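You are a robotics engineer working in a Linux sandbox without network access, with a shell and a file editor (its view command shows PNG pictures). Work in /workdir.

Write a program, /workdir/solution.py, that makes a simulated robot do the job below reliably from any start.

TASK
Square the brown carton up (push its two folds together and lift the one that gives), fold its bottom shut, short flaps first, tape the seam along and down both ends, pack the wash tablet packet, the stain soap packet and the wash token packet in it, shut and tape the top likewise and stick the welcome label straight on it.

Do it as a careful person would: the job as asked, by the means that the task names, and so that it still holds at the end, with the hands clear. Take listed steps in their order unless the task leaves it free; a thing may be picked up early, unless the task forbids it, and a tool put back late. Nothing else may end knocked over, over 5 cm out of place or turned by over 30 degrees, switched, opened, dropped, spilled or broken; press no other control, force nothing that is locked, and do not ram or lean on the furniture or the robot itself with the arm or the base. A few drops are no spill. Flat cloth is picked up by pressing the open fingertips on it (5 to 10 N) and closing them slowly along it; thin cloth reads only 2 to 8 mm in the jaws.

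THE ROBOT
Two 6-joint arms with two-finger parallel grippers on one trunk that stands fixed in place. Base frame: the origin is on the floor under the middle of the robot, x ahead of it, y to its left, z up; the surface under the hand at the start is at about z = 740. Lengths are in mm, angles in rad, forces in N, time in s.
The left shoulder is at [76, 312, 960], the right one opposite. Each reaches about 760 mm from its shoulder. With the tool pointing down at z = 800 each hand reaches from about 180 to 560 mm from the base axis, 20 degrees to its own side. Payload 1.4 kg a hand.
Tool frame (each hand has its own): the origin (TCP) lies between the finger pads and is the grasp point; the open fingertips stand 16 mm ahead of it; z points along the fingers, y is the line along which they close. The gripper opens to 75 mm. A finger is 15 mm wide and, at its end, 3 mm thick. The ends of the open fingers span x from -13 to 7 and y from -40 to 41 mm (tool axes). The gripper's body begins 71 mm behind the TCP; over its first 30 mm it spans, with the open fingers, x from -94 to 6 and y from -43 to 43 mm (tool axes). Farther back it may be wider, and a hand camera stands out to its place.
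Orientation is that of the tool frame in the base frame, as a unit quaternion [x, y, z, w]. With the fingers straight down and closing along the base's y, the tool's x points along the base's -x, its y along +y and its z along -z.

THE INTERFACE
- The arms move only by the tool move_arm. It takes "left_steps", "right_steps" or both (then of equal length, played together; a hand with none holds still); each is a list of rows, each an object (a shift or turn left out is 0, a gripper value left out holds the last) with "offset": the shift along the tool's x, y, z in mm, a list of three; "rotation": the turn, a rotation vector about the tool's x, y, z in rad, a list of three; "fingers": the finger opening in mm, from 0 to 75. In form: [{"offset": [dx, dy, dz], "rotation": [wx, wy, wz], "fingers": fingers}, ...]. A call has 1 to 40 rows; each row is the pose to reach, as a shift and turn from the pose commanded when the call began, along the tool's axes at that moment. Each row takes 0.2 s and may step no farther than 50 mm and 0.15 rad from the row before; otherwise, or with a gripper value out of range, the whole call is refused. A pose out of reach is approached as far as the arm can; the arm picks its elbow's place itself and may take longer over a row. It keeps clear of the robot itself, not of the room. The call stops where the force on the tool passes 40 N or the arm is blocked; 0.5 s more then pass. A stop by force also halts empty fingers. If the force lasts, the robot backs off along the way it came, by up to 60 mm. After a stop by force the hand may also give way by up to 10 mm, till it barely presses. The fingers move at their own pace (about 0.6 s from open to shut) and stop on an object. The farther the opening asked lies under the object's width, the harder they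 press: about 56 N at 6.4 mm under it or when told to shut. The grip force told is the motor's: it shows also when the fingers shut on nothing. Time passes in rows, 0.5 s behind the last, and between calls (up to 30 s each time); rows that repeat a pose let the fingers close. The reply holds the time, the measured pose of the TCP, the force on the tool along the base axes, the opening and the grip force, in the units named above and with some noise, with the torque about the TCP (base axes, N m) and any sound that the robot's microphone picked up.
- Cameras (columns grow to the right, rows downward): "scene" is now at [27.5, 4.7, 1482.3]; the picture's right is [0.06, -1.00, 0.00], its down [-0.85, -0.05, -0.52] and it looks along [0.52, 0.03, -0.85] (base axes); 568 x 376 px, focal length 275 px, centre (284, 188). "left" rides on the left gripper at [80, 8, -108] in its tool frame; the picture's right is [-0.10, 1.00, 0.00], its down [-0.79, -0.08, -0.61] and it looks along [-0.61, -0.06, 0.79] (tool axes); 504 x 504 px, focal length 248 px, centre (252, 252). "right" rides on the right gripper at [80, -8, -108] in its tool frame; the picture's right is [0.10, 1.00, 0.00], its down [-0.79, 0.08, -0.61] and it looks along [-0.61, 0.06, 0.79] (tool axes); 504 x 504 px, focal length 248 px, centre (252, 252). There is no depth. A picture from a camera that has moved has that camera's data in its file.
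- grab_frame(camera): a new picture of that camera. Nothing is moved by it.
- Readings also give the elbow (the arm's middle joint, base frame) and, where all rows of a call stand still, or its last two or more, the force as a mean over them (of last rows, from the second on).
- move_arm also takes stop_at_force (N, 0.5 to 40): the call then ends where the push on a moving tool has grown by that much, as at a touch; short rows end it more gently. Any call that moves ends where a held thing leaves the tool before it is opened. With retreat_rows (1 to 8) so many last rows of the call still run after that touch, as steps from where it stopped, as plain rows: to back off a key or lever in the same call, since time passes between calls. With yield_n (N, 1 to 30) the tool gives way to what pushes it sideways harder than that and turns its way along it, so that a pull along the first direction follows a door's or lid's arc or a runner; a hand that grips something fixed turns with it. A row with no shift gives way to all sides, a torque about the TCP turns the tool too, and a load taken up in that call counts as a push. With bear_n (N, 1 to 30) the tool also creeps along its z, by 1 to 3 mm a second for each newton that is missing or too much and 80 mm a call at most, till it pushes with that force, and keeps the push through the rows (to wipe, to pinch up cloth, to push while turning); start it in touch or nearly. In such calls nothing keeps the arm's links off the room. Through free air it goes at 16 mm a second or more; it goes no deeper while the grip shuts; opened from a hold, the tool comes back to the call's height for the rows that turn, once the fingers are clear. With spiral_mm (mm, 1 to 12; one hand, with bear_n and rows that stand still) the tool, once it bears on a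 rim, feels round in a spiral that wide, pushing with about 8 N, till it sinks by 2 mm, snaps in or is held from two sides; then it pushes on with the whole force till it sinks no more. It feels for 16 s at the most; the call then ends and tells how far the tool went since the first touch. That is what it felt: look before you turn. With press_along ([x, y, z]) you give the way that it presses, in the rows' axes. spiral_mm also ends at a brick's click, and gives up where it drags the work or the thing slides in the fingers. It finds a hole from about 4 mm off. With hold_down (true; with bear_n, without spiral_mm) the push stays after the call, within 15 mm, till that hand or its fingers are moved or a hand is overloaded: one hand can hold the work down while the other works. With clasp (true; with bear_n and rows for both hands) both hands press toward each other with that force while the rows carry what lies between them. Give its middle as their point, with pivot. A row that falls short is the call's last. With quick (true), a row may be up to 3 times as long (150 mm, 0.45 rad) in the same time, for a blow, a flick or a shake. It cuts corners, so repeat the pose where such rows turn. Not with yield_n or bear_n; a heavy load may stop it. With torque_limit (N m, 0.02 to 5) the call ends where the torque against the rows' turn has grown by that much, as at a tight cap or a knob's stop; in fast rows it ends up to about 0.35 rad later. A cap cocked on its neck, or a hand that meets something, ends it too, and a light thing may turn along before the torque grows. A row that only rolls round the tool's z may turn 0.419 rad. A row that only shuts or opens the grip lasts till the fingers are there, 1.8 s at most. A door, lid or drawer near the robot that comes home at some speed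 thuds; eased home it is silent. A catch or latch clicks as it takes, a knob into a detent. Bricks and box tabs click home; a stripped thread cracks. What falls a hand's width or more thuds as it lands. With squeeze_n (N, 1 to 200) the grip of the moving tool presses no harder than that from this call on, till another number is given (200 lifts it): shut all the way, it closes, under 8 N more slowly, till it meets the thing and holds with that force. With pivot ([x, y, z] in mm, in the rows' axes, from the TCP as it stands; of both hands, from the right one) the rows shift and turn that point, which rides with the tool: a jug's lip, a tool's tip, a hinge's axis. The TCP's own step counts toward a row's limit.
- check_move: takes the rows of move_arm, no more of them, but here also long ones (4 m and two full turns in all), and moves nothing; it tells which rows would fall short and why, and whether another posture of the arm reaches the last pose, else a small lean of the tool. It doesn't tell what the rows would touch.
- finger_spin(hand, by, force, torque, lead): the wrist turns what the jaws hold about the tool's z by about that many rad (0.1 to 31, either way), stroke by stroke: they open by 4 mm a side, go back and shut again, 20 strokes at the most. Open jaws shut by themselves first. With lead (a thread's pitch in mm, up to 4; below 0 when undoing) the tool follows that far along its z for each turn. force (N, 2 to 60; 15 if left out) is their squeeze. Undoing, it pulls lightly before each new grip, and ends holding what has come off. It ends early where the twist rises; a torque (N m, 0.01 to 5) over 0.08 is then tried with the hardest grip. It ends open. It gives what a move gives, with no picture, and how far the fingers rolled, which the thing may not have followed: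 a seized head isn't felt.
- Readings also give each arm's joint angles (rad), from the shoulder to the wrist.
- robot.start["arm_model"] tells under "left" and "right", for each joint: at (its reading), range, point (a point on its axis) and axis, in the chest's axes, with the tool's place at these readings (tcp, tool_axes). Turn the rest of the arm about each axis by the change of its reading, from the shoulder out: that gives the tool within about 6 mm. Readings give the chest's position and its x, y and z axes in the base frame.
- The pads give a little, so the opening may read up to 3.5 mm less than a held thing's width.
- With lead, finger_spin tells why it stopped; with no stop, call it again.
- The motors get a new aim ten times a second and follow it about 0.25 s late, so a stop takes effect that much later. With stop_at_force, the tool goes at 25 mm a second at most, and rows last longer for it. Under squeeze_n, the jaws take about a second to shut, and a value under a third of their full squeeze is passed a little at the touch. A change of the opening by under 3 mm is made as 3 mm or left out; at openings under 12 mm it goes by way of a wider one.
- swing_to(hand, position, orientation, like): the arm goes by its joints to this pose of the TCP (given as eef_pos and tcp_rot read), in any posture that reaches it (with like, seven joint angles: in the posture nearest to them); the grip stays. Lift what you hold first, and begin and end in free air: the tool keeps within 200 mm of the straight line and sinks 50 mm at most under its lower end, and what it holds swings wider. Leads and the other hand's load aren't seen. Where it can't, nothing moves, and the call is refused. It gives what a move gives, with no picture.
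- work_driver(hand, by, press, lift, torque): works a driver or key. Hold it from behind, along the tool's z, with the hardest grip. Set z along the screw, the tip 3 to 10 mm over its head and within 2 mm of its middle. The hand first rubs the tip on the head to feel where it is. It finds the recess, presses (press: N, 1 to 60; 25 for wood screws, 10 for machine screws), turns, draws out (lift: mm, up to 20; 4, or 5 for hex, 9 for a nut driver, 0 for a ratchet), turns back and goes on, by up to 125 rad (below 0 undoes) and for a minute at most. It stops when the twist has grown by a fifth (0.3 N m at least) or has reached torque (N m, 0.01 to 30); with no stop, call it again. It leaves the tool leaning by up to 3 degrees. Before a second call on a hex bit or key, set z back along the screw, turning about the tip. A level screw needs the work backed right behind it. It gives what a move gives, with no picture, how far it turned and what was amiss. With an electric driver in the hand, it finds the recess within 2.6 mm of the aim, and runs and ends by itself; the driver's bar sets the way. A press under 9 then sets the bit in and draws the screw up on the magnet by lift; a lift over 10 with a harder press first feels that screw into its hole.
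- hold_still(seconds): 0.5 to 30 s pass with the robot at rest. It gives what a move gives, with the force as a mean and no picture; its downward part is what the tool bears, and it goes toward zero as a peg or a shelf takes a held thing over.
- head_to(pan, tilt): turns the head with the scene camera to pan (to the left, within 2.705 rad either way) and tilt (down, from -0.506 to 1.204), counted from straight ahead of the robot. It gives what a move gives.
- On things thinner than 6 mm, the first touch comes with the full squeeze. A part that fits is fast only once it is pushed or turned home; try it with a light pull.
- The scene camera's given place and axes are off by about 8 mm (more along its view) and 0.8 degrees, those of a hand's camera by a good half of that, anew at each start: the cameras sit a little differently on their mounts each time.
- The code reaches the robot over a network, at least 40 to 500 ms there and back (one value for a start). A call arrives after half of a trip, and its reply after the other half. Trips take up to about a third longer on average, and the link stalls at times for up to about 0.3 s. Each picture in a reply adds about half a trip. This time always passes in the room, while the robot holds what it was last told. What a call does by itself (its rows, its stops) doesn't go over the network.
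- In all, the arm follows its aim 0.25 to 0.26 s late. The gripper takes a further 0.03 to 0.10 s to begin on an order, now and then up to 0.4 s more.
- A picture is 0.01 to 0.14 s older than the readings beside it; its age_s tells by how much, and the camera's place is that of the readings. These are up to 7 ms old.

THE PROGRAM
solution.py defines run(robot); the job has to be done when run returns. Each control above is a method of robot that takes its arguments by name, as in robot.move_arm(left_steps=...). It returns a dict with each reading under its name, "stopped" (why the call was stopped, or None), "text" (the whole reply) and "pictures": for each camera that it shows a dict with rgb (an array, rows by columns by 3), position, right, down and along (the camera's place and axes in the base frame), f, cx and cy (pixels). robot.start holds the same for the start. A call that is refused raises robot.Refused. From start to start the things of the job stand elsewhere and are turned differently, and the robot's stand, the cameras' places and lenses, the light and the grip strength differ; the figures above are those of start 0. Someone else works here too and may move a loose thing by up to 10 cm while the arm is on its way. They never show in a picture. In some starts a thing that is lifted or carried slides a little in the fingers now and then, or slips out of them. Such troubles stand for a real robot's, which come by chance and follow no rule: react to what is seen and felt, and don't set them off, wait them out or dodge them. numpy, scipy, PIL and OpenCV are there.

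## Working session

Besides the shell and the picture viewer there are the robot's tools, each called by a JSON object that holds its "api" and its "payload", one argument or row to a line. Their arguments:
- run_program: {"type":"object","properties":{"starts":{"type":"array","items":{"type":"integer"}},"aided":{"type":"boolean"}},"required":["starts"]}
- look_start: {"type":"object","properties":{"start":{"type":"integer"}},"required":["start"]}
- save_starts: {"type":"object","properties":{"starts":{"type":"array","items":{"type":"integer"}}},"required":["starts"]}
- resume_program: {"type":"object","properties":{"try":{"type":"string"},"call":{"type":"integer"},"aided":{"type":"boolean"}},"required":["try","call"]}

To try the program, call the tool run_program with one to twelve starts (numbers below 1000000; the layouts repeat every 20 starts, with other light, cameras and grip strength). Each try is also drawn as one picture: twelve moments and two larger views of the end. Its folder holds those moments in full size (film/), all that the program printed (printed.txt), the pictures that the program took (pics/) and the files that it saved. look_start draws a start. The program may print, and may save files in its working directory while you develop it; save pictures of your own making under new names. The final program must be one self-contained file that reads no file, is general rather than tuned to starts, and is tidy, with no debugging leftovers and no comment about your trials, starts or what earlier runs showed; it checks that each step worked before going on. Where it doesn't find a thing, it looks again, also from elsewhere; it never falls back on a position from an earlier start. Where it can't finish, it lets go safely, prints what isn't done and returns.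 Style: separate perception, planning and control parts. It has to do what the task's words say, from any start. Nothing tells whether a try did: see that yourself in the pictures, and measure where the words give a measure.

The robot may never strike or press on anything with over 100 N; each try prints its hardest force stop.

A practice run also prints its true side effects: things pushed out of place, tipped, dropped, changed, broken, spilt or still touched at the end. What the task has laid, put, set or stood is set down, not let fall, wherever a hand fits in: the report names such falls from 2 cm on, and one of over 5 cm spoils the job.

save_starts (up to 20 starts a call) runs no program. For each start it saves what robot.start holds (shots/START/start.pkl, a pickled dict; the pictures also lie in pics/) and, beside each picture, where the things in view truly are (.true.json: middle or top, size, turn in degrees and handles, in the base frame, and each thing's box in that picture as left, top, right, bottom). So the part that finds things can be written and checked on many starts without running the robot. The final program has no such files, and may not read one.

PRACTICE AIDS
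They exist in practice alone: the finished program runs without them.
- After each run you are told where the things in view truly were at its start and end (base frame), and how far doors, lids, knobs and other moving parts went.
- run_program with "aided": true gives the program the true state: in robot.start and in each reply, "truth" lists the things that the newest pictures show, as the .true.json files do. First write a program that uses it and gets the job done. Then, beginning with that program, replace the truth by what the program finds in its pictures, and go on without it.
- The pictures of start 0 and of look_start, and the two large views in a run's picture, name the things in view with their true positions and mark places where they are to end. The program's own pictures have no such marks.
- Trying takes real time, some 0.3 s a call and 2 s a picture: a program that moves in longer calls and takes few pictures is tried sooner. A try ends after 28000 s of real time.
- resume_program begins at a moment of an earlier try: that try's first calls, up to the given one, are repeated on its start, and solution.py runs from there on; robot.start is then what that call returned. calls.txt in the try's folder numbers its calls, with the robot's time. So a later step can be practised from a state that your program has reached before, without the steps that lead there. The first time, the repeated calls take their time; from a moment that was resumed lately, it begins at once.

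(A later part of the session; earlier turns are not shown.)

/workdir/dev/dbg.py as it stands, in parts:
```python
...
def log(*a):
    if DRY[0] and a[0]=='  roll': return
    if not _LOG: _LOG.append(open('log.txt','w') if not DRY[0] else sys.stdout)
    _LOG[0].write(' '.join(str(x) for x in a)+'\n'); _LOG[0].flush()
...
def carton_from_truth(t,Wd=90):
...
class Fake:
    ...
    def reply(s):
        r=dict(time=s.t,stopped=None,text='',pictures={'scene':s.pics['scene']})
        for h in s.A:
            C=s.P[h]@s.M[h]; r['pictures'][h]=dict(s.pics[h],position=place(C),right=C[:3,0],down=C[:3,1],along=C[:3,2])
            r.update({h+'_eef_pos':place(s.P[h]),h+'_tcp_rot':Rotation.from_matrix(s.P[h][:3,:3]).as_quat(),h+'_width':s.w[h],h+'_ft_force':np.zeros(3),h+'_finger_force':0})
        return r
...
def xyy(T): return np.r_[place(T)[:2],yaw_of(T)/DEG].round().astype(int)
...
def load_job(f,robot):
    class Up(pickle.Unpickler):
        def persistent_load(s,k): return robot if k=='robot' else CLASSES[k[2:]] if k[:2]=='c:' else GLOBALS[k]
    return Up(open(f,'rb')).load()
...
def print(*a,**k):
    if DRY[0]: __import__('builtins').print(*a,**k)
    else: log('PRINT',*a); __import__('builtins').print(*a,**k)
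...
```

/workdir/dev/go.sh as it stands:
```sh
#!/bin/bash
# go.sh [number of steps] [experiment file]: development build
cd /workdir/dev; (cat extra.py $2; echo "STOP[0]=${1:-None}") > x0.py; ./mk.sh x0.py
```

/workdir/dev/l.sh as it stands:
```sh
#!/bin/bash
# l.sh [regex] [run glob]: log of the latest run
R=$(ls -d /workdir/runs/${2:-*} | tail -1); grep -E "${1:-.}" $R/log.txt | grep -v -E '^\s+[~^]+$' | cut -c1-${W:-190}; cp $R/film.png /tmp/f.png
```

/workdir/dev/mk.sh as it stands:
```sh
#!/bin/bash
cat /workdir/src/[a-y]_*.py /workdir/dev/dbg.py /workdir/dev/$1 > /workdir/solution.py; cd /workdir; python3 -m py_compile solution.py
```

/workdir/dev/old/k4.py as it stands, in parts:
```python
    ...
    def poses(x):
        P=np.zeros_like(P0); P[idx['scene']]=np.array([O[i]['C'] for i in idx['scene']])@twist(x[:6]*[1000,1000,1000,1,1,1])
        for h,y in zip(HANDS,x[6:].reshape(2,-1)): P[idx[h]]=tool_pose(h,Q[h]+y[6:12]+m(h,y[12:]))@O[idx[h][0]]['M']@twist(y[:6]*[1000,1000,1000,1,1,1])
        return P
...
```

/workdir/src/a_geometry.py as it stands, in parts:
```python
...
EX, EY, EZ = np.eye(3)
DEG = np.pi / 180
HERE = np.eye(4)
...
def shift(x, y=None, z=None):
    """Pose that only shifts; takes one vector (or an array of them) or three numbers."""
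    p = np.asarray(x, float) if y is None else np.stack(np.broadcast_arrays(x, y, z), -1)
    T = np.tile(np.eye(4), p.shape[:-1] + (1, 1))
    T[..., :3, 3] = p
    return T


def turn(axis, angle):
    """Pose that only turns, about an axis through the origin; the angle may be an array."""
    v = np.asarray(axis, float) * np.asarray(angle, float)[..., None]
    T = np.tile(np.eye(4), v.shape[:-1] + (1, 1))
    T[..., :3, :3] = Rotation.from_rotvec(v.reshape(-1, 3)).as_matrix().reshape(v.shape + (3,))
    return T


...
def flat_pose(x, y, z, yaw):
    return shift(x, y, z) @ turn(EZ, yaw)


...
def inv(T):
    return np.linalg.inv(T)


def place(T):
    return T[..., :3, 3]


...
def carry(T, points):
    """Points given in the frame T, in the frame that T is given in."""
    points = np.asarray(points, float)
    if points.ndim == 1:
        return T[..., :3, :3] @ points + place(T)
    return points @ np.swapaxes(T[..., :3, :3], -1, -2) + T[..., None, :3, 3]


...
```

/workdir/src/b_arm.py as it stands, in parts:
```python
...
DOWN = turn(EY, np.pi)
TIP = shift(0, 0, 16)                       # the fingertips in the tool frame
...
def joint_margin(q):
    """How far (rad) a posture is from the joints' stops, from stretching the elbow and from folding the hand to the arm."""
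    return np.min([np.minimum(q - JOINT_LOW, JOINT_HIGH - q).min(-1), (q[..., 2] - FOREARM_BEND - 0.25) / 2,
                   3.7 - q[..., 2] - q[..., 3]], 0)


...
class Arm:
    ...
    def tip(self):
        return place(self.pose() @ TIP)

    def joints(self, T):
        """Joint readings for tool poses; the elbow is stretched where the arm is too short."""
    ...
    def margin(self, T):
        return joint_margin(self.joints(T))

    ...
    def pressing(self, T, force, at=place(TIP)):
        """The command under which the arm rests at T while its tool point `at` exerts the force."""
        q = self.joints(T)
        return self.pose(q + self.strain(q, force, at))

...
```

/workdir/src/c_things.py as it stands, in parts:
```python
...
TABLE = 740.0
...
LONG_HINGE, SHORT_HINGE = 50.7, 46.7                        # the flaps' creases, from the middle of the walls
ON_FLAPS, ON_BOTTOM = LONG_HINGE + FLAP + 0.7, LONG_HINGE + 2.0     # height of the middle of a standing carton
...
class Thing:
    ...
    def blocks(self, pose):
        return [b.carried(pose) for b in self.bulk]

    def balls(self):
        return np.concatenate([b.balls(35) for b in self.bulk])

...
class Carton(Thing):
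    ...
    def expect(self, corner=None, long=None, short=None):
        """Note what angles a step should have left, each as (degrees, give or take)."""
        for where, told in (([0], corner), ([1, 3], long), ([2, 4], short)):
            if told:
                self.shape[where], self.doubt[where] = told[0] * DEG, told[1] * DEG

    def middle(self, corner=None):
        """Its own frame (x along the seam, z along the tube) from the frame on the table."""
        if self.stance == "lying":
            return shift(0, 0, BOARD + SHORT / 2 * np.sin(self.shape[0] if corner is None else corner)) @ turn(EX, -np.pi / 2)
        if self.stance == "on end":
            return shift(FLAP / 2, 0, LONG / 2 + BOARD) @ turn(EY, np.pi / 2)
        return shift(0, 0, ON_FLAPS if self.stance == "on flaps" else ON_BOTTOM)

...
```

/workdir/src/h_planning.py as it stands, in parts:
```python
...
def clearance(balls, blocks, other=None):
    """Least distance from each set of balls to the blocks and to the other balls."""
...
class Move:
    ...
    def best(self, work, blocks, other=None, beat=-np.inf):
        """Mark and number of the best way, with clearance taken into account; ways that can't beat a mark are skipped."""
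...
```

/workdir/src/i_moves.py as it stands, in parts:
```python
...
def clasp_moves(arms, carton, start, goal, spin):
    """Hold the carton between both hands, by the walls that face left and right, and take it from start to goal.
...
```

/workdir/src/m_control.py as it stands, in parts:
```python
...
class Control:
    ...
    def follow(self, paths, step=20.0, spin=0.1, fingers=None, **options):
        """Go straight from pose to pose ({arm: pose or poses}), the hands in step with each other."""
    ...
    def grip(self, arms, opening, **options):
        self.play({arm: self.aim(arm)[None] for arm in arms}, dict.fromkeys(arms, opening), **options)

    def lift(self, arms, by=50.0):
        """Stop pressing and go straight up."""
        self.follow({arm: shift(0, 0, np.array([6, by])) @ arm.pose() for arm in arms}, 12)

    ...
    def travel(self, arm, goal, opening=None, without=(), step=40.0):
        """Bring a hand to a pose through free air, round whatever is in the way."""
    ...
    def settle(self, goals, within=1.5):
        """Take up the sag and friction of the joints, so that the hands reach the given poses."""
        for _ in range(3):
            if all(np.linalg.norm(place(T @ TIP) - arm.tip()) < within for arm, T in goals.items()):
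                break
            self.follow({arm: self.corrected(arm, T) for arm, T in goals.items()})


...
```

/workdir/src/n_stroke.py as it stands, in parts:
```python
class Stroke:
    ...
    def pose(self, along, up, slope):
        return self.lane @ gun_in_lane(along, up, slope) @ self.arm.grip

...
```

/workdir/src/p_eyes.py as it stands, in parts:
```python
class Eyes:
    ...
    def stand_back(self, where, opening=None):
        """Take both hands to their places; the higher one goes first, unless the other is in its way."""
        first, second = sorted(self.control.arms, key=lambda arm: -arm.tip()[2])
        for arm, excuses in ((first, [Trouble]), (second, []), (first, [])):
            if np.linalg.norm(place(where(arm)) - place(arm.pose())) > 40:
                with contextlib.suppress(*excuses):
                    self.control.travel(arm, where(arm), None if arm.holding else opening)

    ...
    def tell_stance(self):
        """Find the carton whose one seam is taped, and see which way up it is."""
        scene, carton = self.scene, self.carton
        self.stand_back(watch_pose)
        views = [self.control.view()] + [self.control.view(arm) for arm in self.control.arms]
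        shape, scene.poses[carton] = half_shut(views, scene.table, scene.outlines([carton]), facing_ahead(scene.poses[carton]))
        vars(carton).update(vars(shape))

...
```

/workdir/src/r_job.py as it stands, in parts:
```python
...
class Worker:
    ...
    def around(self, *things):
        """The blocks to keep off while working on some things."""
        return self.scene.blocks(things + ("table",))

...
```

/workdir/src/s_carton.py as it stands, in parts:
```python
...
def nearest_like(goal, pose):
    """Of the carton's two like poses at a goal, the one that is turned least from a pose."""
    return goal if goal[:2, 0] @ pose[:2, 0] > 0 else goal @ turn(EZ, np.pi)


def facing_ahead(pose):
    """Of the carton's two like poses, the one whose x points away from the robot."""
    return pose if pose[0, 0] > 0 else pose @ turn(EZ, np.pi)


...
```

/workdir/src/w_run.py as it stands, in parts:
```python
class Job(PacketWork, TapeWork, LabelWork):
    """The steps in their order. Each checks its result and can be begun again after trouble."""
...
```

```bash
cd /workdir/dev; W=150 ./l.sh "." | sed -n '14,75p'; ls ../runs/100_start20/pics | tr '\n' ' '
```

```text
   #419 t785 l [412 102 850] lag [ 1  3 -2] F [1 0 0] w 0.0 m0.43
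   #419 t785 r [368 -53 852] lag [ 0 -2 -1] F [-4 -1  0] w 0.0 m0.36
      box [387  31 -17] z866 tilt0 up180 W87 BB=90 FB=90 LB=95
   #420 t788 l [413 100 856] lag [ 25  26 -14] F [ 1  8 -1] w 0.0 m0.43
   #420 t788 r [367 -50 853] lag [-11 -21 -31] F [  0 -10  -2] w 0.0 m0.36
   #421 t790 l [414 100 897] lag [ 25  27 -17] F [ 3  9 -1] w 0.0 m0.43
   #421 t790 r [367 -49 896] lag [ -9 -20 -32] F [ -3 -10  -2] w 0.0 m0.38
      box [385  32 -18] z867 tilt0 up180 W87 BB=90 FB=90 LB=95
      z axes [  4. -91. -41.] [ -4.  92. -39.] x [ -0.  41. -91.] [ 72. -25. -65.]
   #422 t792 l [396  76 931] lag [ 8  2 -2] F [0 0 0] w 0.0 m0.34
   #422 t792 r [375 -33 934] lag [ -1  -3 -11] F [ 0 -1 -1] w 0.0 m0.38
      box [389  45 -18] z866 tilt0 up180 W87 BB=90 FB=90 LB=94
      z axes [ -3. -94. -33.] [ -5.  94. -34.] x [-19.  33. -92.] [ 64. -23. -73.]
   #423 t793 l [386  78 936] lag [-2  1 -1] F [-2  0  1] w 0.0 m0.33
   #423 t793 r [378 -30 946] lag [ 0 -1 -1] F [2 1 0] w 0.0 m0.35
      z axes [ -5. -94. -32.] [ -6.  95. -32.] x [-49.  31. -82.] [ 43. -27. -86.]
   #425 t796 l [387  80 937] lag [ 0  1 -1] F [-2  0  0] w 0.0 m0.32
   #425 t796 r [378 -29 944] lag [-1  1  0] F [-2  1  0] w 0.0 m0.35
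      z axes [ -4. -95. -32.] [ -7.  94. -33.] x [-71.  26. -66.] [ 16. -31. -94.]
   #426 t797 l [385  81 938] lag [-2 -1  1] F [0 1 1] w 0.0 m0.33
   #426 t797 r [378 -29 942] lag [-1  1 -1] F [1 1 0] w 0.0 m0.34
      z axes [ -4. -94. -33.] [ -7.  94. -33.] x [-87.  19. -45.] [-13. -33. -93.]
   #427 t799 l [386  85 936] lag [-1  0  0] F [-1  0  0] w 0.0 m0.33
   #427 t799 r [379 -30 940] lag [0 2 0] F [-4  1 -1] w 0.0 m0.33
      z axes [ -3. -94. -34.] [ -6.  94. -33.] x [-97.  10. -20.] [-41. -33. -85.]
   #429 t801 l [387  86 934] lag [1 0 1] F [0 0 1] w 0.0 m0.34
   #429 t801 r [377 -30 936] lag [-3  3  0] F [2 0 0] w 0.0 m0.33
      z axes [ -2. -94. -34.] [ -8.  94. -34.] x [-100.    0.    5.] [-66. -30. -69.]
   #430 t803 l [386  87 932] lag [ 0 -1  0] F [3 2 0] w 0.0 m0.34
   #430 t803 r [379 -32 935] lag [-1  2  0] F [-2  0  0] w 0.0 m0.33
      z axes [ -2. -94. -35.] [ -7.  94. -34.] x [-95.  -9.  30.] [-85. -24. -47.]
   #431 t805 l [385  90 931] lag [ 0  0 -1] F [ 0 -1  1] w 0.0 m0.35
   #431 t805 r [380 -32 935] lag [-1  2  0] F [-5  1  0] w 0.0 m0.32
      z axes [ -1. -93. -36.] [ -7.  94. -35.] x [-83. -19.  53.] [-96. -15. -22.]
   #432 t806 l [387  91 930] lag [ 2 -1  3] F [2 0 2] w 0.0 m0.35
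   #432 t806 r [382 -33 931] lag [0 1 1] F [ 0 -1  0] w 0.0 m0.32
      z axes [ -0. -93. -36.] [ -7.  93. -35.] x [-66. -27.  71.] [-100.   -6.    4.]
   #433 t808 l [390  91 933] lag [ 6 -2 23] F [ 0 -2  7] w 0.0 m0.29
   #433 t808 r [383 -32 921] lag [0 3 9] F [0 0 2] w 0.0 m0.30
      z axes [  1. -95. -30.] [ -8.  94. -34.] x [-47. -27.  84.] [-95.   3.  30.]
   #434 t810 l [394  93 934] lag [12  0 49] F [ 4  0 10] w 0.0 m0.21
   #434 t810 r [385 -30 922] lag [ 0  5 35] F [-1 -2  8] w 0.0 m0.22
      box [389  46 -17] z866 tilt0 up180 W87 BB=90 FB=90 LB=94
      z axes [  1. -97. -22.] [-10.  96. -27.] x [-27. -22.  94.] [-85.   6.  53.]
   #435 t812 l [397  93 934] lag [15 -1 62] F [ 2  0 15] w 0.0 m0.18
   #435 t812 r [387 -29 923] lag [ 1  5 49] F [ 0 -3 11] w 0.0 m0.18
      box [389  46 -18] z866 tilt0 up180 W87 BB=90 FB=90 LB=94
      z axes [  1. -98. -20.] [-11.  97. -23.] x [-17. -20.  97.] [-78.   6.  62.]
   #436 t815 l [394  99 932] lag [ 12   5 115] F [-4  2 33] w 0.0 m-0.00
   #436 t815 r [387 -33 921] lag [  0   1 102] F [-4 -2 24] w 0.0 m0.00
      box [389  47 -18] z866 tilt0 up180 W87 BB=90 BT=2 FB=90 LB=94
   #437 t818 l [411 141 917] lag [ 25   8 111] F [ 3  2 22] w 0.0 m0.00
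   #437 t818 r [391 -72 809] lag [-4  3  3] F [0 1 0] w 0.0 m0.32
      box [396  68 -18] z877 tilt9 up171 W87 BB=90 BT=2 FB=90 LB=94
   #438 t819 l [389 143 858] lag [3 0 7] F [1 1 0] w 0.0 m0.38
   #438 t819 r [392 -83 850] lag [-3  2 -1] F [ 0  1 -1] w 0.0 m0.32
      box [386  33 -17] z866 tilt0 up180 W87 BB=90 FB=90 LB=94
   #439 t825 l [ 303  298 1017] lag [0 0 0] F [ 1 -1  0] w 0.0 m0.20
   #440 t828 r [ 318 -300 1005] lag [1 1 0] F [ 2 -1  1] w 0.0 m0.30
STANCE on flaps [385  27 -19] (array([385.5,  32.7, 866.5]), np.float64(-1.0))
CK 7-turn 444
   cpu 8
456_scene.json 456_scene.png 457_scene.json 457_scene.png 458_left.json 458_left.png 459_right.json 459_right.png 462_scene.json 462_scene.png 463_left.json 463_left.png 464_right.json 464_right.png 472_scene.json 472_scene.png 476_scene.json 476_scene.png 489_scene.json 489_scene.png 490_left.json 490_left.png 491_right.json 491_right.png 
```

```bash
cd /workdir/dev; cat > x1.py <<'E'
def _once(s):
    s.eyes.tell_stance(); c=s.control; carton=s.carton
    W=facing_ahead(s.scene.poses[carton])@carton.middle()
    def hand(arm,tilt,first,apart,up=0,toward=0):
        slant=turn(EY,-toward*DEG)@turn(EX,arm.side*tilt*DEG)@turn(EY,toward*DEG)
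        return W@shift(0,arm.side*(78+apart),-14+up)@slant@turn(EY,first*DEG)@turn(EX,-arm.side*np.pi/2)@DOWN@inv(TIP)
    def bz():
        T=carton_from_truth(c.robot.truth)[0]; return None if T is None else (round(T[2,3]),round(np.degrees(np.arccos(abs(T[2,2])))))
    done=0
    for tilt,force in ((24,9),(11,9),(24,14)):
      for first in range(-180,180,45):
        pick={}
        for arm in s.arms:
            for toward in (0,30,-30,60,90):
                if arm.margin(hand(arm,tilt,first,0,0,toward))>.12 and clearance(arm.balls(arm.joints(hand(arm,tilt,first,30,0,toward))),s.scene.blocks())>5: pick[arm]=toward; break
        if len(pick)<2: continue
        H=lambda apart,up=0:{a:hand(a,tilt,first,apart,up,pick[a]) for a in s.arms}
        N={a:-a.side*W[:3,1] for a in s.arms}
        sq=lambda up:{a:a.pressing(T,force*N[a]+EZ) for a,T in H(0,up).items()}
        try:
            for a,T in H(30).items(): c.travel(a,T,0)
            c.settle(H(26),3); c.follow(H(0),8); c.follow(sq(0),4); z0=[a.tip()[2] for a in s.arms]; c.follow(sq(30),10)
            log('TRY tilt',tilt,'F',force,'first',first,list(pick.values()),'lead',*[(inv(a.pose())[:3,:3]@N[a]*100).round() for a in s.arms],'rose',[round(a.tip()[2]-z) for a,z in zip(s.arms,z0)],'box',bz())
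            c.follow(sq(2),10); c.follow(H(0),6); c.follow(H(30),10)
        except Trouble as e: log('TRY',e); c.follow(H(30),10)
Job.turn_over=_once
E
./go.sh 7 x1.py
```

```text
(no output)
```

{"api": "resume_program", "payload": {
  "try": "099_start20",
  "call": 407,
  "aided": true
}}

```text
start 20: the program ran to its end; ended at 936 s after 83 calls; force stops 0; side effects: none; picture: runs/101_start20/film.png
truly, at the start (base frame, mm): brown carton middle [422.0, -38.0, 742.0], turned 7.0 degrees; wash tablet packet middle [613.0, 256.0, 758.0], turned -152.0 degrees; brown carton inside top [427.0, -82.0, 818.0], turned 7.0 degrees; stain soap packet middle [381.0, 224.0, 755.0], turned -80.0 degrees; wash token packet middle [487.0, 267.0, 755.0], turned -64.0 degrees; welcome label middle [566.0, -255.0, 815.0], turned -84.0 degrees; brown carton left bottom flap middle [396.0, -126.0, 748.0], turned to 0.0 degrees (shut 90.0, open 0.0); brown carton left wall middle [387.0, -42.0, 748.0], turned to 2.0 degrees (shut 90.0, open 0.0); brown carton front bottom flap middle [432.0, -126.0, 742.0], turned to 0.0 degrees (shut 90.0, open 0.0); brown carton left top flap middle [377.0, 42.0, 748.0], turned to 0.0 degrees (shut 90.0, open 0.0); brown carton front top flap middle [412.0, 50.0, 742.0], turned to 0.0 degrees (shut 90.0, open 0.0); brown carton back bottom flap middle [581.0, -109.0, 751.0], turned to 0.0 degrees (shut 90.0, open 0.0); brown carton back wall middle [571.0, -21.0, 751.0], turned to 178.0 degrees (shut 90.0, open 0.0); label feeder middle [592.0, -252.0, 777.0], turned -84.0 degrees; brown carton back top flap middle [560.0, 67.0, 751.0], turned to 0.0 degrees (shut 90.0, open 0.0); brown carton right top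 flap middle [596.0, 67.0, 744.0], turned to -0.0 degrees (shut 90.0, open 0.0)
truly, at the end (base frame, mm): brown carton middle [359.0, -40.0, 866.0], turned -18.0 degrees; wash tablet packet middle [477.0, 404.0, 758.0], turned -153.0 degrees; brown carton inside top [383.0, 33.0, 911.0], turned -18.0 degrees; stain soap packet middle [358.0, 360.0, 755.0], turned -81.0 degrees; wash token packet middle [500.0, 282.0, 755.0], turned -50.0 degrees; welcome label middle [566.0, -255.0, 815.0], turned -84.0 degrees; brown carton back wall middle [413.0, 104.0, 866.0], turned to 92.6 degrees (shut 90.0, open 0.0); brown carton front top flap middle [359.0, -39.0, 778.0], turned to 0.5 degrees (shut 90.0, open 0.0); brown carton back top flap middle [413.0, 104.0, 778.0], turned to 0.5 degrees (shut 90.0, open 0.0); brown carton back bottom flap middle [401.0, 68.0, 917.0], turned to 90.2 degrees (shut 90.0, open 0.0); brown carton front bottom flap middle [371.0, -4.0, 917.0], turned to 90.1 degrees (shut 90.0, open 0.0); brown carton left bottom flap middle [315.0, 54.0, 910.0], turned to 94.6 degrees (shut 90.0, open 0.0); brown carton left wall middle [280.0, 67.0, 866.0], turned to 87.4 degrees (shut 90.0, open 0.0); brown carton left top flap middle [281.0, 67.0, 782.0], turned to 1.3 degrees (shut 90.0, open 0.0); label feeder middle [592.0, -252.0, 777.0], turned -84.0 degrees; leaflet middle [801.0, 77.0, 873.0], turned -91.0 degrees
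truly, parts that move: brown carton left bottom flap turns from 90 (shut) to 0 (open) degrees: 0 at the start, 0 to 94.6 on the way, 94.6 at the end; brown carton left wall turns from 90 (shut) to 0 (open) degrees: 2 at the start, 2 to 87.4 on the way, 87.4 at the end; brown carton front bottom flap turns from 90 (shut) to 0 (open) degrees: 0 at the start, 0 to 90.3 on the way, 90.1 at the end; brown carton left top flap turns from 90 (shut) to 0 (open) degrees: 0 at the start, 0 to 1.3 on the way, 1.3 at the end; brown carton front top flap turns from 90 (shut) to 0 (open) degrees: 0 at the start, 0 to 0.7 on the way, 0.5 at the end; brown carton back bottom flap turns from 90 (shut) to 0 (open) degrees: 0 at the start, 0 to 90.4 on the way, 90.2 at the end; brown carton back wall turns from 90 (shut) to 0 (open) degrees: 178 at the start, 92.6 to 178 on the way, 92.6 at the end; brown carton back top flap turns from 90 (shut) to 0 (open) degrees: 0 at the start, 0 to 1.5 on the way, 0.5 at the end
```

```bash
cd /workdir/dev; W=190 ./l.sh "TRY|FAIL|RAISE|HALT"
```

```text
RAISE a place is out of the left hand's reach travel:1781 < _once:3042 < step:2989 < attempt:2747 < run:2994 < <module>:74 < _run_code:88 < _run_module_as_main:203
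TRY a place is out of the left hand's reach
TRY tilt 24 F 9 first -90 [30, 0] lead [-36. -21.  91.] [-40.   1.  92.] rose [29, 26] box (866, 0)
TRY tilt 24 F 9 first -45 [0, 0] lead [-29. -29.  91.] [-28.  29.  92.] rose [27, 29] box (866, 0)
TRY tilt 24 F 9 first 0 [0, 0] lead [  0. -41.  91.] [-1. 40. 92.] rose [26, 31] box (867, 0)
TRY tilt 24 F 9 first 45 [0, 0] lead [ 29. -29.  91.] [27. 28. 92.] rose [29, 30] box (867, 0)
RAISE a place is out of the left hand's reach travel:1781 < _once:3042 < step:2989 < attempt:2747 < run:2994 < <module>:74 < _run_code:88 < _run_module_as_main:203
TRY a place is out of the left hand's reach
TRY tilt 24 F 14 first -90 [30, 0] lead [-35. -20.  91.] [-39.   1.  92.] rose [27, 31] box (866, 0)
TRY tilt 24 F 14 first -45 [0, 0] lead [-29. -29.  91.] [-27.  28.  92.] rose [29, 30] box (866, 0)
TRY tilt 24 F 14 first 0 [0, 0] lead [ -0. -40.  92.] [-1. 39. 92.] rose [26, 30] box (867, 0)
TRY tilt 24 F 14 first 45 [0, 0] lead [ 29. -29.  91.] [26. 28. 92.] rose [27, 31] box (867, 0)
```

```bash
cd /workdir/dev; sed -n '420,422p' ../runs/099_start20/calls.txt | cut -c1-300; cat > t_fl2.py <<'E'
from base import *
def show(run,poses):
    J=load_job(glob.glob(f'/workdir/runs/{run}/ck_6-tape*')[0],None)[0]; c=J.carton; c.stance='on flaps'; c.expect(corner=(90,1),long=(90,1),short=(90,1)); c.shape[1:]=np.pi/2
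    for (x,y,a),res in poses:
        pose=flat_pose(x,y,TABLE,a*DEG); J.scene.poses[c]=pose; out=[]
        for m in clasp_moves(J.arms,c,pose,nearest_like(J.stations.flipping,pose),np.pi)[0]:
            mark,w=m.best(HERE,J.around(c)); P=m.paths[w]; n0=-m.arm.side*pose[:3,1]; n1=-m.arm.side*J.stations.flipping[:3,1]
            out+=[m.arm.name[0],'%.2f'%mark,(inv(P[2])[:3,:3]@n0*100).round(),(inv(P[-3])[:3,:3]@n1*100).round()]
        print(run,xyy(J.stations.flipping),(x,y,a),res,*out)
show('099_start18',[((390,36,-18),'ok')]); show('099_start21',[((383,34,-17),'ok')]); show('099_start20',[((384,25,-18),'no'),((383,25,-20),'no'),((385,21,-17),'ok')])
show('099_start19',[((384,30,-10),'no'),((385,38,-7),'no'),((373,-14,20),'no'),((387,31,14),'no'),((391,32,17),'no'),((400,-60,45),'part')])
E
python3 t_fl2.py;  W=150 ./l.sh "." 099_start20 | awk '/==== STEP turn the carton over/{f=1} f' | sed -n '62,92p'
```

```text
420 788.3 s move_arm
421 797.2 s move_arm
422 800.3 s move_arm
099_start18 [386  30   0] (390, 36, -18) ok l 0.78 [-39. -31.  87.] [41. -0. 91.] r 0.81 [  2. -30.  95.] [25. 15. 96.]
099_start21 [386  30   0] (383, 34, -17) ok l 0.78 [-39. -29.  87.] [41. -0. 91.] r 0.82 [  1. -29.  96.] [25. 15. 96.]
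099_start20 [386  30   0] (384, 25, -18) no l 0.78 [-39. -31.  87.] [41. -0. 91.] r 0.72 [ -6. -49.  87.] [29. 29. 91.]
099_start20 [386  30   0] (383, 25, -20) no l 0.78 [-38. -34.  86.] [41. -0. 91.] r 0.78 [ -3. -51.  86.] [29. 29. 91.]
099_start20 [386  30   0] (385, 21, -17) ok l 0.78 [-39. -29.  87.] [41. -0. 91.] r 0.66 [  1. -29.  96.] [25. 15. 96.]
099_start19 [350  60   0] (384, 30, -10) no l 0.78 [-40. -17.  90.] [41. -0. 91.] r 0.67 [-20. -29.  93.] [35. 20. 91.]
099_start19 [350  60   0] (385, 38, -7) no l 0.78 [-40. -12.  91.] [41. -0. 91.] r 0.67 [-25. -27.  93.] [35. 20. 91.]
099_start19 [350  60   0] (373, -14, 20) no l 0.78 [-38.  34.  86.] [41. -0. 91.] r 0.35 [-60.  15.  79.] [39. 11. 91.]
099_start19 [350  60   0] (387, 31, 14) no l 0.78 [-39.  24.  89.] [41. -0. 91.] r 0.67 [-54.  -7.  84.] [35. 20. 91.]
099_start19 [350  60   0] (391, 32, 17) no l 0.78 [-39.  29.  87.] [41. -0. 91.] r 0.67 [-58.  -4.  81.] [35. 20. 91.]
099_start19 [350  60   0] (400, -60, 45) part l -6.31 [-76.   9. -65.] [97. 26.  0.] r -18.89 [-46. -61. -65.] [26. 97. -0.]
   #447 t867 r [ 318 -301 1005] lag [1 0 0] F [1 0 0] w 0.0 m0.30
STANCE on flaps [385  21 -17] (array([386.4,  27. , 866.4]), np.float64(-1.0))
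STEP clasp  
   #451 t875 l [419 130 898] lag [0 0 0] F [3 1 0] w 0.0 m0.41
   #452 t878 r [352 -89 898] lag [ 1 -1  0] F [1 0 1] w 0.0 m0.25
SEE #455 carton 1.66 [390  22 -14] [90 90 90 90 90] err [ 3.4 -4.9  1.1] z866 W87 BB=90 FB=90 LB=94
   #456 t883 l [417 125 854] lag [1 2 1] F [-3 -1  0] w 0.0 m0.42
   #456 t883 r [363 -80 852] lag [-1 -1  0] F [0 0 1] w 0.0 m0.32
      box [386  27 -15] z867 tilt0 up180 W87 BB=90 FB=90 LB=94
   #457 t884 l [411 100 849] lag [ 2  2 -3] F [ 1  1 -1] w 0.0 m0.44
   #457 t884 r [369 -55 852] lag [-1 -2  0] F [-2 -1  0] w 0.0 m0.35
      box [387  28 -15] z867 tilt0 up180 W87 BB=90 FB=90 LB=94
   #458 t888 l [412  98 855] lag [ 25  27 -15] F [ 2  8 -2] w 0.0 m0.44
   #458 t888 r [371 -53 853] lag [ -1 -16 -24] F [-3 -8 -2] w 0.0 m0.36
      box [387  29 -14] z866 tilt0 up180 W87 BB=90 FB=90 LB=94
   #460 t899 l [390 112 865] lag [10 16 -7] F [-1 10  0] w 0.0 m0.34
   #460 t899 r [393 -47 864] lag [  8 -13  -5] F [ -1 -11   0] w 0.0 m0.28
      box [ 400   37 -179] z851 tilt3 up3 W87 BB=90 FB=90 LB=94
   #461 t903 l [389 112 810] lag [ 8 16 -7] F [-2  8  1] w 0.0 m0.33
   #461 t903 r [391 -47 809] lag [  5 -13  -5] F [-1 -8  1] w 0.0 m0.28
      box [398  36 180] z795 tilt2 up2 W87 BB=90 FB=90 LB=94
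   #462 t905 l [383 136 805] lag [-1  1 -1] F [-2 -1  0] w 0.0 m0.41
   #462 t905 r [396 -71 804] lag [ 0  2 -2] F [ 0  0 -1] w 0.0 m0.26
      box [ 399   37 -180] z792 tilt0 up0 W87 BB=90 FB=90 LB=92
   #463 t907 l [382 145 848] lag [-2  0 -4] F [-2  0 -1] w 0.0 m0.41
   #463 t907 r [396 -81 848] lag [ 0  1 -3] F [ 0  1 -1] w 0.0 m0.24
   #464 t910 r [ 316 -299 1004] lag [-1  2 -1] F [1 0 0] w 0.0 m0.31
   #465 t915 l [ 303  298 1016] lag [ 0 -1 -1] F [ 0  1 -1] w 0.0 m0.21
STANCE on bottom [399  32   0] (array([399. ,  37.2, 792.3]), np.float64(1.0))
CK 7-turn 469
   cpu 17
```

```bash
cd /workdir/dev; cat > x1.py <<'E'
def _once(s):
    c=s.control; arm=s.right; s.eyes.stand_back(rest_pose,0); c.grip([arm],0)
    P=np.array([370,-270,TABLE])
    for way in (0,90,180,45):
      for tilt in (0,10,16,20,24,32,50):
        if tilt==0 and way: continue
        C=[shift(P)@turn(EZ,r*DEG)@DOWN@turn((-np.sin(way*DEG),np.cos(way*DEG),0),-tilt*DEG)@inv(TIP) for r in range(0,360,15)]
        C=np.array(C); q=arm.joints(C); m=np.minimum(joint_margin(q),.35)-2*(clearance(arm.balls(arm.joints(shift(0,0,20)@C)),s.scene.blocks())<8)-.03*np.abs(q-arm.q).sum(1)
        T=C[np.argmax(m)]
        if m.max()<0: log('TRY none',way,tilt); continue
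        try:
            c.travel(arm,shift(0,0,35)@T,0); c.follow({arm:[T,arm.pressing(T,-8*EZ)]},8); p0=arm.tip(); F0=np.array(c.reply['right_ft_force'])
            c.follow({arm:arm.pressing(shift(0,20,0)@T,-8*EZ)},5)
            log('TRY way',way,'tilt',tilt,'lead',(inv(arm.pose())[:3,:3]@-EZ*100).round(),'z',p0[2].round(),'moved',(arm.tip()-p0).round(),'F',F0.round(),np.round(c.reply['right_ft_force']))
            c.lift([arm],35)
        except Trouble as e: log('TRY',e)
Job.turn_over=_once
E
./go.sh 7 x1.py
```

```text
(no output)
```

{"api": "resume_program", "payload": {
  "try": "099_start20",
  "call": 407,
  "aided": true
}}

```text
start 20: the program ran to its end; ended at 971 s after 101 calls; force stops 0; side effects: none; picture: runs/102_start20/film.png
truly, at the start (base frame, mm): brown carton middle [422.0, -38.0, 742.0], turned 7.0 degrees; wash tablet packet middle [613.0, 256.0, 758.0], turned -152.0 degrees; brown carton inside top [427.0, -82.0, 818.0], turned 7.0 degrees; stain soap packet middle [381.0, 224.0, 755.0], turned -80.0 degrees; wash token packet middle [487.0, 267.0, 755.0], turned -64.0 degrees; welcome label middle [566.0, -255.0, 815.0], turned -84.0 degrees; brown carton left bottom flap middle [396.0, -126.0, 748.0], turned to 0.0 degrees (shut 90.0, open 0.0); brown carton left wall middle [387.0, -42.0, 748.0], turned to 2.0 degrees (shut 90.0, open 0.0); brown carton front bottom flap middle [432.0, -126.0, 742.0], turned to 0.0 degrees (shut 90.0, open 0.0); brown carton left top flap middle [377.0, 42.0, 748.0], turned to 0.0 degrees (shut 90.0, open 0.0); brown carton front top flap middle [412.0, 50.0, 742.0], turned to 0.0 degrees (shut 90.0, open 0.0); brown carton back bottom flap middle [581.0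, -109.0, 751.0], turned to 0.0 degrees (shut 90.0, open 0.0); brown carton back wall middle [571.0, -21.0, 751.0], turned to 178.0 degrees (shut 90.0, open 0.0); label feeder middle [592.0, -252.0, 777.0], turned -84.0 degrees; brown carton back top flap middle [560.0, 67.0, 751.0], turned to 0.0 degrees (shut 90.0, open 0.0); brown carton right top flap middle [596.0, 67.0, 744.0], turned to -0.0 degrees (shut 90.0, open 0.0)
truly, at the end (base frame, mm): brown carton middle [361.0, -44.0, 866.0], turned -16.0 degrees; wash tablet packet middle [477.0, 404.0, 758.0], turned -153.0 degrees; brown carton inside top [383.0, 30.0, 911.0], turned -16.0 degrees; stain soap packet middle [358.0, 360.0, 755.0], turned -81.0 degrees; wash token packet middle [500.0, 282.0, 755.0], turned -50.0 degrees; welcome label middle [566.0, -255.0, 815.0], turned -84.0 degrees; brown carton front top flap middle [362.0, -43.0, 778.0], turned to 0.7 degrees (shut 90.0, open 0.0); label feeder middle [592.0, -252.0, 777.0], turned -84.0 degrees; red tape gun middle [423.0, -491.0, 769.0], turned 39.0 degrees; brown carton front bottom flap middle [372.0, -7.0, 917.0], turned to 90.3 degrees (shut 90.0, open 0.0); brown carton right top flap middle [494.0, -3.0, 782.0], turned to -0.0 degrees (shut 90.0, open 0.0); brown carton left top flap middle [280.0, 61.0, 782.0], turned to 1.3 degrees (shut 90.0, open 0.0); brown carton left bottom flap middle [315.0, 49.0, 910.0], turned to 94.6 degrees (shut 90.0, open 0.0); brown carton left wall middle [279.0, 61.0, 866.0], turned to 87.4 degrees (shut 90.0, open 0.0); brown carton back bottom flap middle [400.0, 65.0, 917.0], turned to 90.4 degrees (shut 90.0, open 0.0); brown carton back top flap middle [411.0, 101.0, 778.0], turned to 1.5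 degrees (shut 90.0, open 0.0)
truly, parts that move: brown carton left bottom flap turns from 90 (shut) to 0 (open) degrees: 0 at the start, 0 to 94.6 on the way, 94.6 at the end; brown carton left wall turns from 90 (shut) to 0 (open) degrees: 2 at the start, 2 to 87.4 on the way, 87.4 at the end; brown carton front bottom flap turns from 90 (shut) to 0 (open) degrees: 0 at the start, 0 to 90.3 on the way, 90.3 at the end; brown carton left top flap turns from 90 (shut) to 0 (open) degrees: 0 at the start, 0 to 1.3 on the way, 1.3 at the end; brown carton front top flap turns from 90 (shut) to 0 (open) degrees: 0 at the start, 0 to 0.7 on the way, 0.7 at the end; brown carton back bottom flap turns from 90 (shut) to 0 (open) degrees: 0 at the start, 0 to 90.4 on the way, 90.4 at the end; brown carton back wall turns from 90 (shut) to 0 (open) degrees: 178 at the start, 92.6 to 178 on the way, 92.6 at the end; brown carton back top flap turns from 90 (shut) to 0 (open) degrees: 0 at the start, 0 to 1.5 on the way, 1.5 at the end
```

```bash
cd /workdir/dev; W=190 ./l.sh "TRY|FAIL|RAISE|HALT"; grep -n "def flat_sliding_moves" -A22 ../src/i_moves.py
```

```text
TRY way 0 tilt 0 lead [ -1.   4. 100.] z 736.0 moved [-0.  4. -0.] F [-0. -0.  6.] [-1. -3.  6.]
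TRY way 0 tilt 10 lead [15.  5. 99.] z 737.0 moved [-1.  4.  0.] F [1. 0. 6.] [-3. -4.  7.]
TRY way 0 tilt 16 lead [25.  6. 97.] z 738.0 moved [-0.  3. -0.] F [0. 0. 6.] [-1. -4.  8.]
TRY way 0 tilt 20 lead [32.  6. 95.] z 738.0 moved [-1.  4. -0.] F [ 0. -0.  8.] [ 0. -3.  4.]
TRY way 0 tilt 24 lead [39.  6. 92.] z 738.0 moved [-1.  4. -0.] F [2. 0. 4.] [-1. -5.  9.]
TRY way 0 tilt 32 lead [52.  6. 85.] z 739.0 moved [-0.  4. -0.] F [-0.  0.  8.] [-2. -5. 12.]
TRY way 0 tilt 50 lead [74.  1. 67.] z 739.0 moved [-0.  4. -0.] F [-0.  1.  9.] [-8. -9. 19.]
TRY way 90 tilt 10 lead [-4. 15. 99.] z 736.0 moved [-2.  5.  1.] F [ 1. -1.  8.] [-1. -4.  4.]
TRY way 90 tilt 16 lead [-4. 26. 97.] z 736.0 moved [-1.  4.  0.] F [ 0.  0. 10.] [ 0. -3.  5.]
TRY way 90 tilt 20 lead [-4. 32. 95.] z 736.0 moved [-1.  4.  0.] F [-1.  1.  7.] [ 0. -4.  4.]
TRY way 90 tilt 24 lead [-5. 40. 92.] z 736.0 moved [-2.  4.  0.] F [0. 2. 7.] [ 1. -4.  6.]
TRY way 90 tilt 32 lead [-3. 52. 85.] z 736.0 moved [-5.  7.  0.] F [ 1. -1.  5.] [ 1. -4.  5.]
TRY way 90 tilt 50 lead [-3. 76. 65.] z 736.0 moved [-4.  9.  1.] F [-1. -1.  5.] [ 2. -5.  5.]
TRY way 180 tilt 10 lead [-20.  -2.  98.] z 737.0 moved [-1.  6.  0.] F [-0. -1.  6.] [ 0. -4.  5.]
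TRY way 180 tilt 16 lead [-29.  -1.  96.] z 737.0 moved [-2.  9.  1.] F [-1. -1.  8.] [ 2. -5.  6.]
TRY way 180 tilt 20 lead [-37.  -1.  93.] z 738.0 moved [-1.  6.  1.] F [-0. -2.  6.] [ 0. -4.  5.]
TRY way 180 tilt 24 lead [-42.  -1.  91.] z 738.0 moved [-2.  7.  0.] F [0. 1. 8.] [-2. -6.  6.]
TRY way 180 tilt 32 lead [-54.  -2.  84.] z 738.0 moved [-2.  7.  1.] F [-0. -2.  7.] [ 1. -5.  6.]
TRY none 180 50
TRY way 45 tilt 10 lead [ 7. 11. 99.] z 737.0 moved [-0.  2. -0.] F [-0.  0.  5.] [-1. -4.  4.]
TRY way 45 tilt 16 lead [13. 19. 97.] z 737.0 moved [-1.  4. -1.] F [1. 0. 6.] [ 2. -4.  5.]
TRY way 45 tilt 20 lead [18. 24. 95.] z 737.0 moved [-0.  3.  0.] F [0. 0. 8.] [ 1. -3.  2.]
TRY way 45 tilt 24 lead [23. 29. 93.] z 738.0 moved [-0.  3. -1.] F [ 0. -1.  8.] [ 1. -4.  8.]
TRY way 45 tilt 32 lead [31. 38. 87.] z 738.0 moved [-0.  3. -1.] F [-0.  0.  8.] [-4. -5. 14.]
TRY way 45 tilt 50 lead [52. 57. 63.] z 739.0 moved [-2.  6.  0.] F [-1.  0. 12.] [ 2. -4.  5.]
90:def flat_sliding_moves(arms, route):
91-    """Both hands press on the flat carton, far apart, and slide it along a route; one pair of moves for each pair of spots."""
92-    pairs, middle = [], inv(route[len(route) // 2])
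93-    for spot, back in itertools.product([(150, 0), (140, 85), (140, -85), (0, 100), (70, 100), (-70, 100)], (0, 50, -50)):
94-        spots = np.array([spot + (0,), np.negative(spot + (0,))]) - back * middle[:3, 0] + [0, 0, 10]
95-        spots = spots[np.argsort(-spots @ middle[:3, 1])]
96-        if (np.abs(spots[:, :2]) < [165, 108]).all() and (spots[0] - spots[1]) @ middle[:3, 1] > 150:
97-            pitch, lean = grid([-5, 10, 25, 40], [0, 15, 30])
98-            pairs.append([Move(arm, hovering(shift(carry(route, spot)) @ reaching(arm, 0, 0, 0, lean, pitch), 50, 50),
99-                               (np.abs(pitch - 5) + lean)[:, 0] / 200 + (170 - np.linalg.norm(spots[0] - spots[1]) / 2) / 100)
100-                          for arm, spot in zip(arms, spots)])
101-    return pairs
102-
103-
104-def squaring_angles(corner):
105-    """The angles (rad) between the walls through which the carton is taken; it springs back from the last to about square."""
106-    angles = np.array([15, 30, 45, 60, 75, 90, 103, 115, 126]) * DEG
107-    return np.r_[corner, angles[angles > corner + 7 * DEG]]
108-
109-
110-def squaring_moves(arms, corner=2 * DEG):
111-    """The hands touch the table beside the carton; then the left one bars one fold, and the right one takes the other round."""
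112-    a, half = np.r_[corner, squaring_angles(corner)], (LONG + SHORT * np.cos(corner)) / 2
```

```bash
cd /workdir/dev; cat > x1.py <<'E'
def _once(s):
    c=s.control; arm=s.right; s.eyes.tell_stance(); c.grip([arm],0); k=1
    W=facing_ahead(s.scene.poses[s.carton]); P=carry(W,[0,-55,ON_FLAPS+LONG_HINGE+1.5])
    def box():
        T=carton_from_truth(c.robot.truth)[0]; return np.zeros(3) if T is None else place(T)
    for way in (0,90,180):
      for tilt in (0,10,16,20,24,32,50):
        if tilt==0 and way: continue
        C=[shift(P)@turn(EZ,r*DEG)@DOWN@turn((-np.sin(way*DEG),np.cos(way*DEG),0),-tilt*DEG)@inv(TIP) for r in range(0,360,15)]
        C=np.array(C); q=arm.joints(C); m=np.minimum(joint_margin(q),.35)-2*(clearance(arm.balls(arm.joints(shift(0,0,20)@C)),s.scene.blocks())<8)-.03*np.abs(q-arm.q).sum(1)
        T=C[np.argmax(m)]
        if m.max()<0: log('TRY none',way,tilt); continue
        try:
            c.travel(arm,shift(0,0,35)@T,0); c.follow({arm:[T,arm.pressing(T,-7*EZ)]},8); p0=arm.tip(); F0=np.array(c.reply['right_ft_force']); b0=box(); k=-k
            c.follow({arm:arm.pressing(shift(20*k*W[:3,0])@T,-7*EZ)},5)
            log('TRY way',way,'tilt',tilt,'lead',(inv(arm.pose())[:3,:3]@-EZ*100).round(),'z',p0[2].round(),'moved',(arm.tip()-p0).round(),'box',(box()-b0).round(),'F',F0.round(),np.round(c.reply['right_ft_force']))
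            c.lift([arm],35)
        except Trouble as e: log('TRY',e)
Job.turn_over=_once
E
./go.sh 7 x1.py
```

```text
(no output)
```

{"api": "resume_program", "payload": {
  "try": "099_start20",
  "call": 407,
  "aided": true
}}

```text
start 20: the program ran to its end; ended at 940 s after 82 calls; force stops 0; side effects: none; picture: runs/103_start20/film.png
truly, at the start (base frame, mm): brown carton middle [422.0, -38.0, 742.0], turned 7.0 degrees; wash tablet packet middle [613.0, 256.0, 758.0], turned -152.0 degrees; brown carton inside top [427.0, -82.0, 818.0], turned 7.0 degrees; stain soap packet middle [381.0, 224.0, 755.0], turned -80.0 degrees; wash token packet middle [487.0, 267.0, 755.0], turned -64.0 degrees; welcome label middle [566.0, -255.0, 815.0], turned -84.0 degrees; brown carton left bottom flap middle [396.0, -126.0, 748.0], turned to 0.0 degrees (shut 90.0, open 0.0); brown carton left wall middle [387.0, -42.0, 748.0], turned to 2.0 degrees (shut 90.0, open 0.0); brown carton front bottom flap middle [432.0, -126.0, 742.0], turned to 0.0 degrees (shut 90.0, open 0.0); brown carton left top flap middle [377.0, 42.0, 748.0], turned to 0.0 degrees (shut 90.0, open 0.0); brown carton front top flap middle [412.0, 50.0, 742.0], turned to 0.0 degrees (shut 90.0, open 0.0); brown carton back bottom flap middle [581.0, -109.0, 751.0], turned to 0.0 degrees (shut 90.0, open 0.0); brown carton back wall middle [571.0, -21.0, 751.0], turned to 178.0 degrees (shut 90.0, open 0.0); label feeder middle [592.0, -252.0, 777.0], turned -84.0 degrees; brown carton back top flap middle [560.0, 67.0, 751.0], turned to 0.0 degrees (shut 90.0, open 0.0); brown carton right top flap middle [596.0, 67.0, 744.0], turned to -0.0 degrees (shut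 90.0, open 0.0)
truly, at the end (base frame, mm): brown carton middle [362.0, -43.0, 866.0], turned -17.0 degrees; wash tablet packet middle [477.0, 404.0, 758.0], turned -153.0 degrees; brown carton inside top [384.0, 30.0, 911.0], turned -17.0 degrees; stain soap packet middle [358.0, 360.0, 755.0], turned -81.0 degrees; wash token packet middle [500.0, 282.0, 755.0], turned -50.0 degrees; welcome label middle [566.0, -255.0, 815.0], turned -84.0 degrees; brown carton front bottom flap middle [373.0, -7.0, 917.0], turned to 90.2 degrees (shut 90.0, open 0.0); brown carton left bottom flap middle [317.0, 50.0, 910.0], turned to 94.5 degrees (shut 90.0, open 0.0); brown carton back bottom flap middle [402.0, 65.0, 917.0], turned to 90.2 degrees (shut 90.0, open 0.0); brown carton right bottom flap middle [458.0, 9.0, 913.0], turned to 90.3 degrees (shut 90.0, open 0.0); brown carton left wall middle [281.0, 63.0, 866.0], turned to 87.4 degrees (shut 90.0, open 0.0); brown carton back wall middle [414.0, 102.0, 866.0], turned to 92.6 degrees (shut 90.0, open 0.0); brown carton right wall middle [494.0, -4.0, 866.0], turned to 87.4 degrees (shut 90.0, open 0.0); brown carton front top flap middle [362.0, -43.0, 778.0], turned to 0.2 degrees (shut 90.0, open 0.0); brown carton left top flap middle [282.0, 62.0, 782.0], turned to 1.3 degrees (shut 90.0, open 0.0); brown carton back top flap middle [413.0, 101.0, 778.0], turned to 1.2 degrees (shut 90.0, open 0.0)
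truly, parts that move: brown carton left bottom flap turns from 90 (shut) to 0 (open) degrees: 0 at the start, 0 to 94.6 on the way, 94.5 at the end; brown carton left wall turns from 90 (shut) to 0 (open) degrees: 2 at the start, 2 to 87.4 on the way, 87.4 at the end; brown carton front bottom flap turns from 90 (shut) to 0 (open) degrees: 0 at the start, 0 to 90.3 on the way, 90.2 at the end; brown carton left top flap turns from 90 (shut) to 0 (open) degrees: 0 at the start, 0 to 1.3 on the way, 1.3 at the end; brown carton front top flap turns from 90 (shut) to 0 (open) degrees: 0 at the start, -0.1 to 1.3 on the way, 0.2 at the end; brown carton back bottom flap turns from 90 (shut) to 0 (open) degrees: 0 at the start, 0 to 90.4 on the way, 90.2 at the end; brown carton back wall turns from 90 (shut) to 0 (open) degrees: 178 at the start, 92.6 to 178 on the way, 92.6 at the end; brown carton back top flap turns from 90 (shut) to 0 (open) degrees: 0 at the start, 0 to 1.5 on the way, 1.2 at the end
```

```bash
cd /workdir/dev; W=190 ./l.sh "TRY|FAIL|RAISE|HALT"
```

```text
TRY way 0 tilt 0 lead [ -2.   0. 100.] z 915.0 moved [-9.  5.  1.] box [-6.  2. -0.] F [-2. -2.  6.] [ 3. -1.  6.]
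TRY way 0 tilt 10 lead [19. -5. 98.] z 917.0 moved [ 3. -3. -0.] box [-0. -0.  0.] F [1. 0. 6.] [-5.  1.  7.]
TRY way 0 tilt 16 lead [25.  5. 97.] z 918.0 moved [-3.  3. -0.] box [0. 0. 0.] F [2. 2. 6.] [ 4. -1.  7.]
TRY way 0 tilt 20 lead [36. -5. 93.] z 918.0 moved [ 2. -2. -0.] box [-0. -0.  0.] F [1. 1. 7.] [-5.  1.  6.]
TRY way 0 tilt 24 lead [39.  4. 92.] z 918.0 moved [-3.  3.  0.] box [ 0. -0.  0.] F [ 1.  2. 10.] [ 4. -0.  8.]
TRY way 0 tilt 32 lead [54. -5. 84.] z 919.0 moved [ 1. -2.  0.] box [0. 0. 0.] F [-2.  0.  6.] [1. 0. 7.]
TRY way 0 tilt 50 lead [76.  2. 65.] z 920.0 moved [-19.   7.   0.] box [0. 0. 0.] F [-0.  0.  7.] [2. 0. 8.]
TRY way 90 tilt 10 lead [ 5. 14. 99.] z 916.0 moved [ 2. -2. -0.] box [-0. -0. -0.] F [-1. -1.  4.] [-6. -1.  7.]
TRY way 90 tilt 16 lead [-2. 28. 96.] z 916.0 moved [-9.  2.  0.] box [-8.  1. -0.] F [2. 1. 7.] [2. 1. 6.]
TRY way 90 tilt 20 lead [ 4. 32. 95.] z 916.0 moved [ 9. -3. -0.] box [ 7. -2.  0.] F [1. 2. 6.] [-5. -1.  6.]
TRY way 90 tilt 24 lead [-2. 41. 91.] z 916.0 moved [-10.   3.   0.] box [-8.  2. -0.] F [ 0. -0.  6.] [ 4. -0.  6.]
TRY way 90 tilt 32 lead [ 2. 51. 86.] z 915.0 moved [11. -2. -0.] box [10. -1.  0.] F [-0. -2.  8.] [-4.  0.  8.]
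TRY way 90 tilt 50 lead [-1. 76. 65.] z 915.0 moved [-12.   3.   1.] box [-1. -1.  0.] F [ 0. -1.  9.] [3. 1. 5.]
TRY way 180 tilt 10 lead [-13.  -2.  99.] z 916.0 moved [ 8. -4. -0.] box [ 6. -2.  0.] F [-2. -0.  7.] [-3.  1.  6.]
TRY way 180 tilt 16 lead [-29.   1.  96.] z 917.0 moved [-10.   5.   1.] box [-9.  4. -0.] F [0. 1. 8.] [ 2. -1.  6.]
TRY way 180 tilt 20 lead [-31.  -1.  95.] z 917.0 moved [11. -4.  0.] box [ 9. -3. -0.] F [1. 0. 7.] [-3.  2.  8.]
TRY way 180 tilt 24 lead [-41.   1.  91.] z 917.0 moved [-12.   7.   1.] box [-10.   5.  -0.] F [-3. -3.  5.] [3. 1. 6.]
TRY way 180 tilt 32 lead [-52.  -0.  86.] z 919.0 moved [12. -5. -0.] box [10. -3. -0.] F [-1. -0.  7.] [-5. -2.  7.]
TRY way 180 tilt 50 lead [-77.  -1.  64.] z 920.0 moved [-19.   7.   0.] box [0. 0. 0.] F [1. 0. 8.] [ 1. -1.  6.]
```

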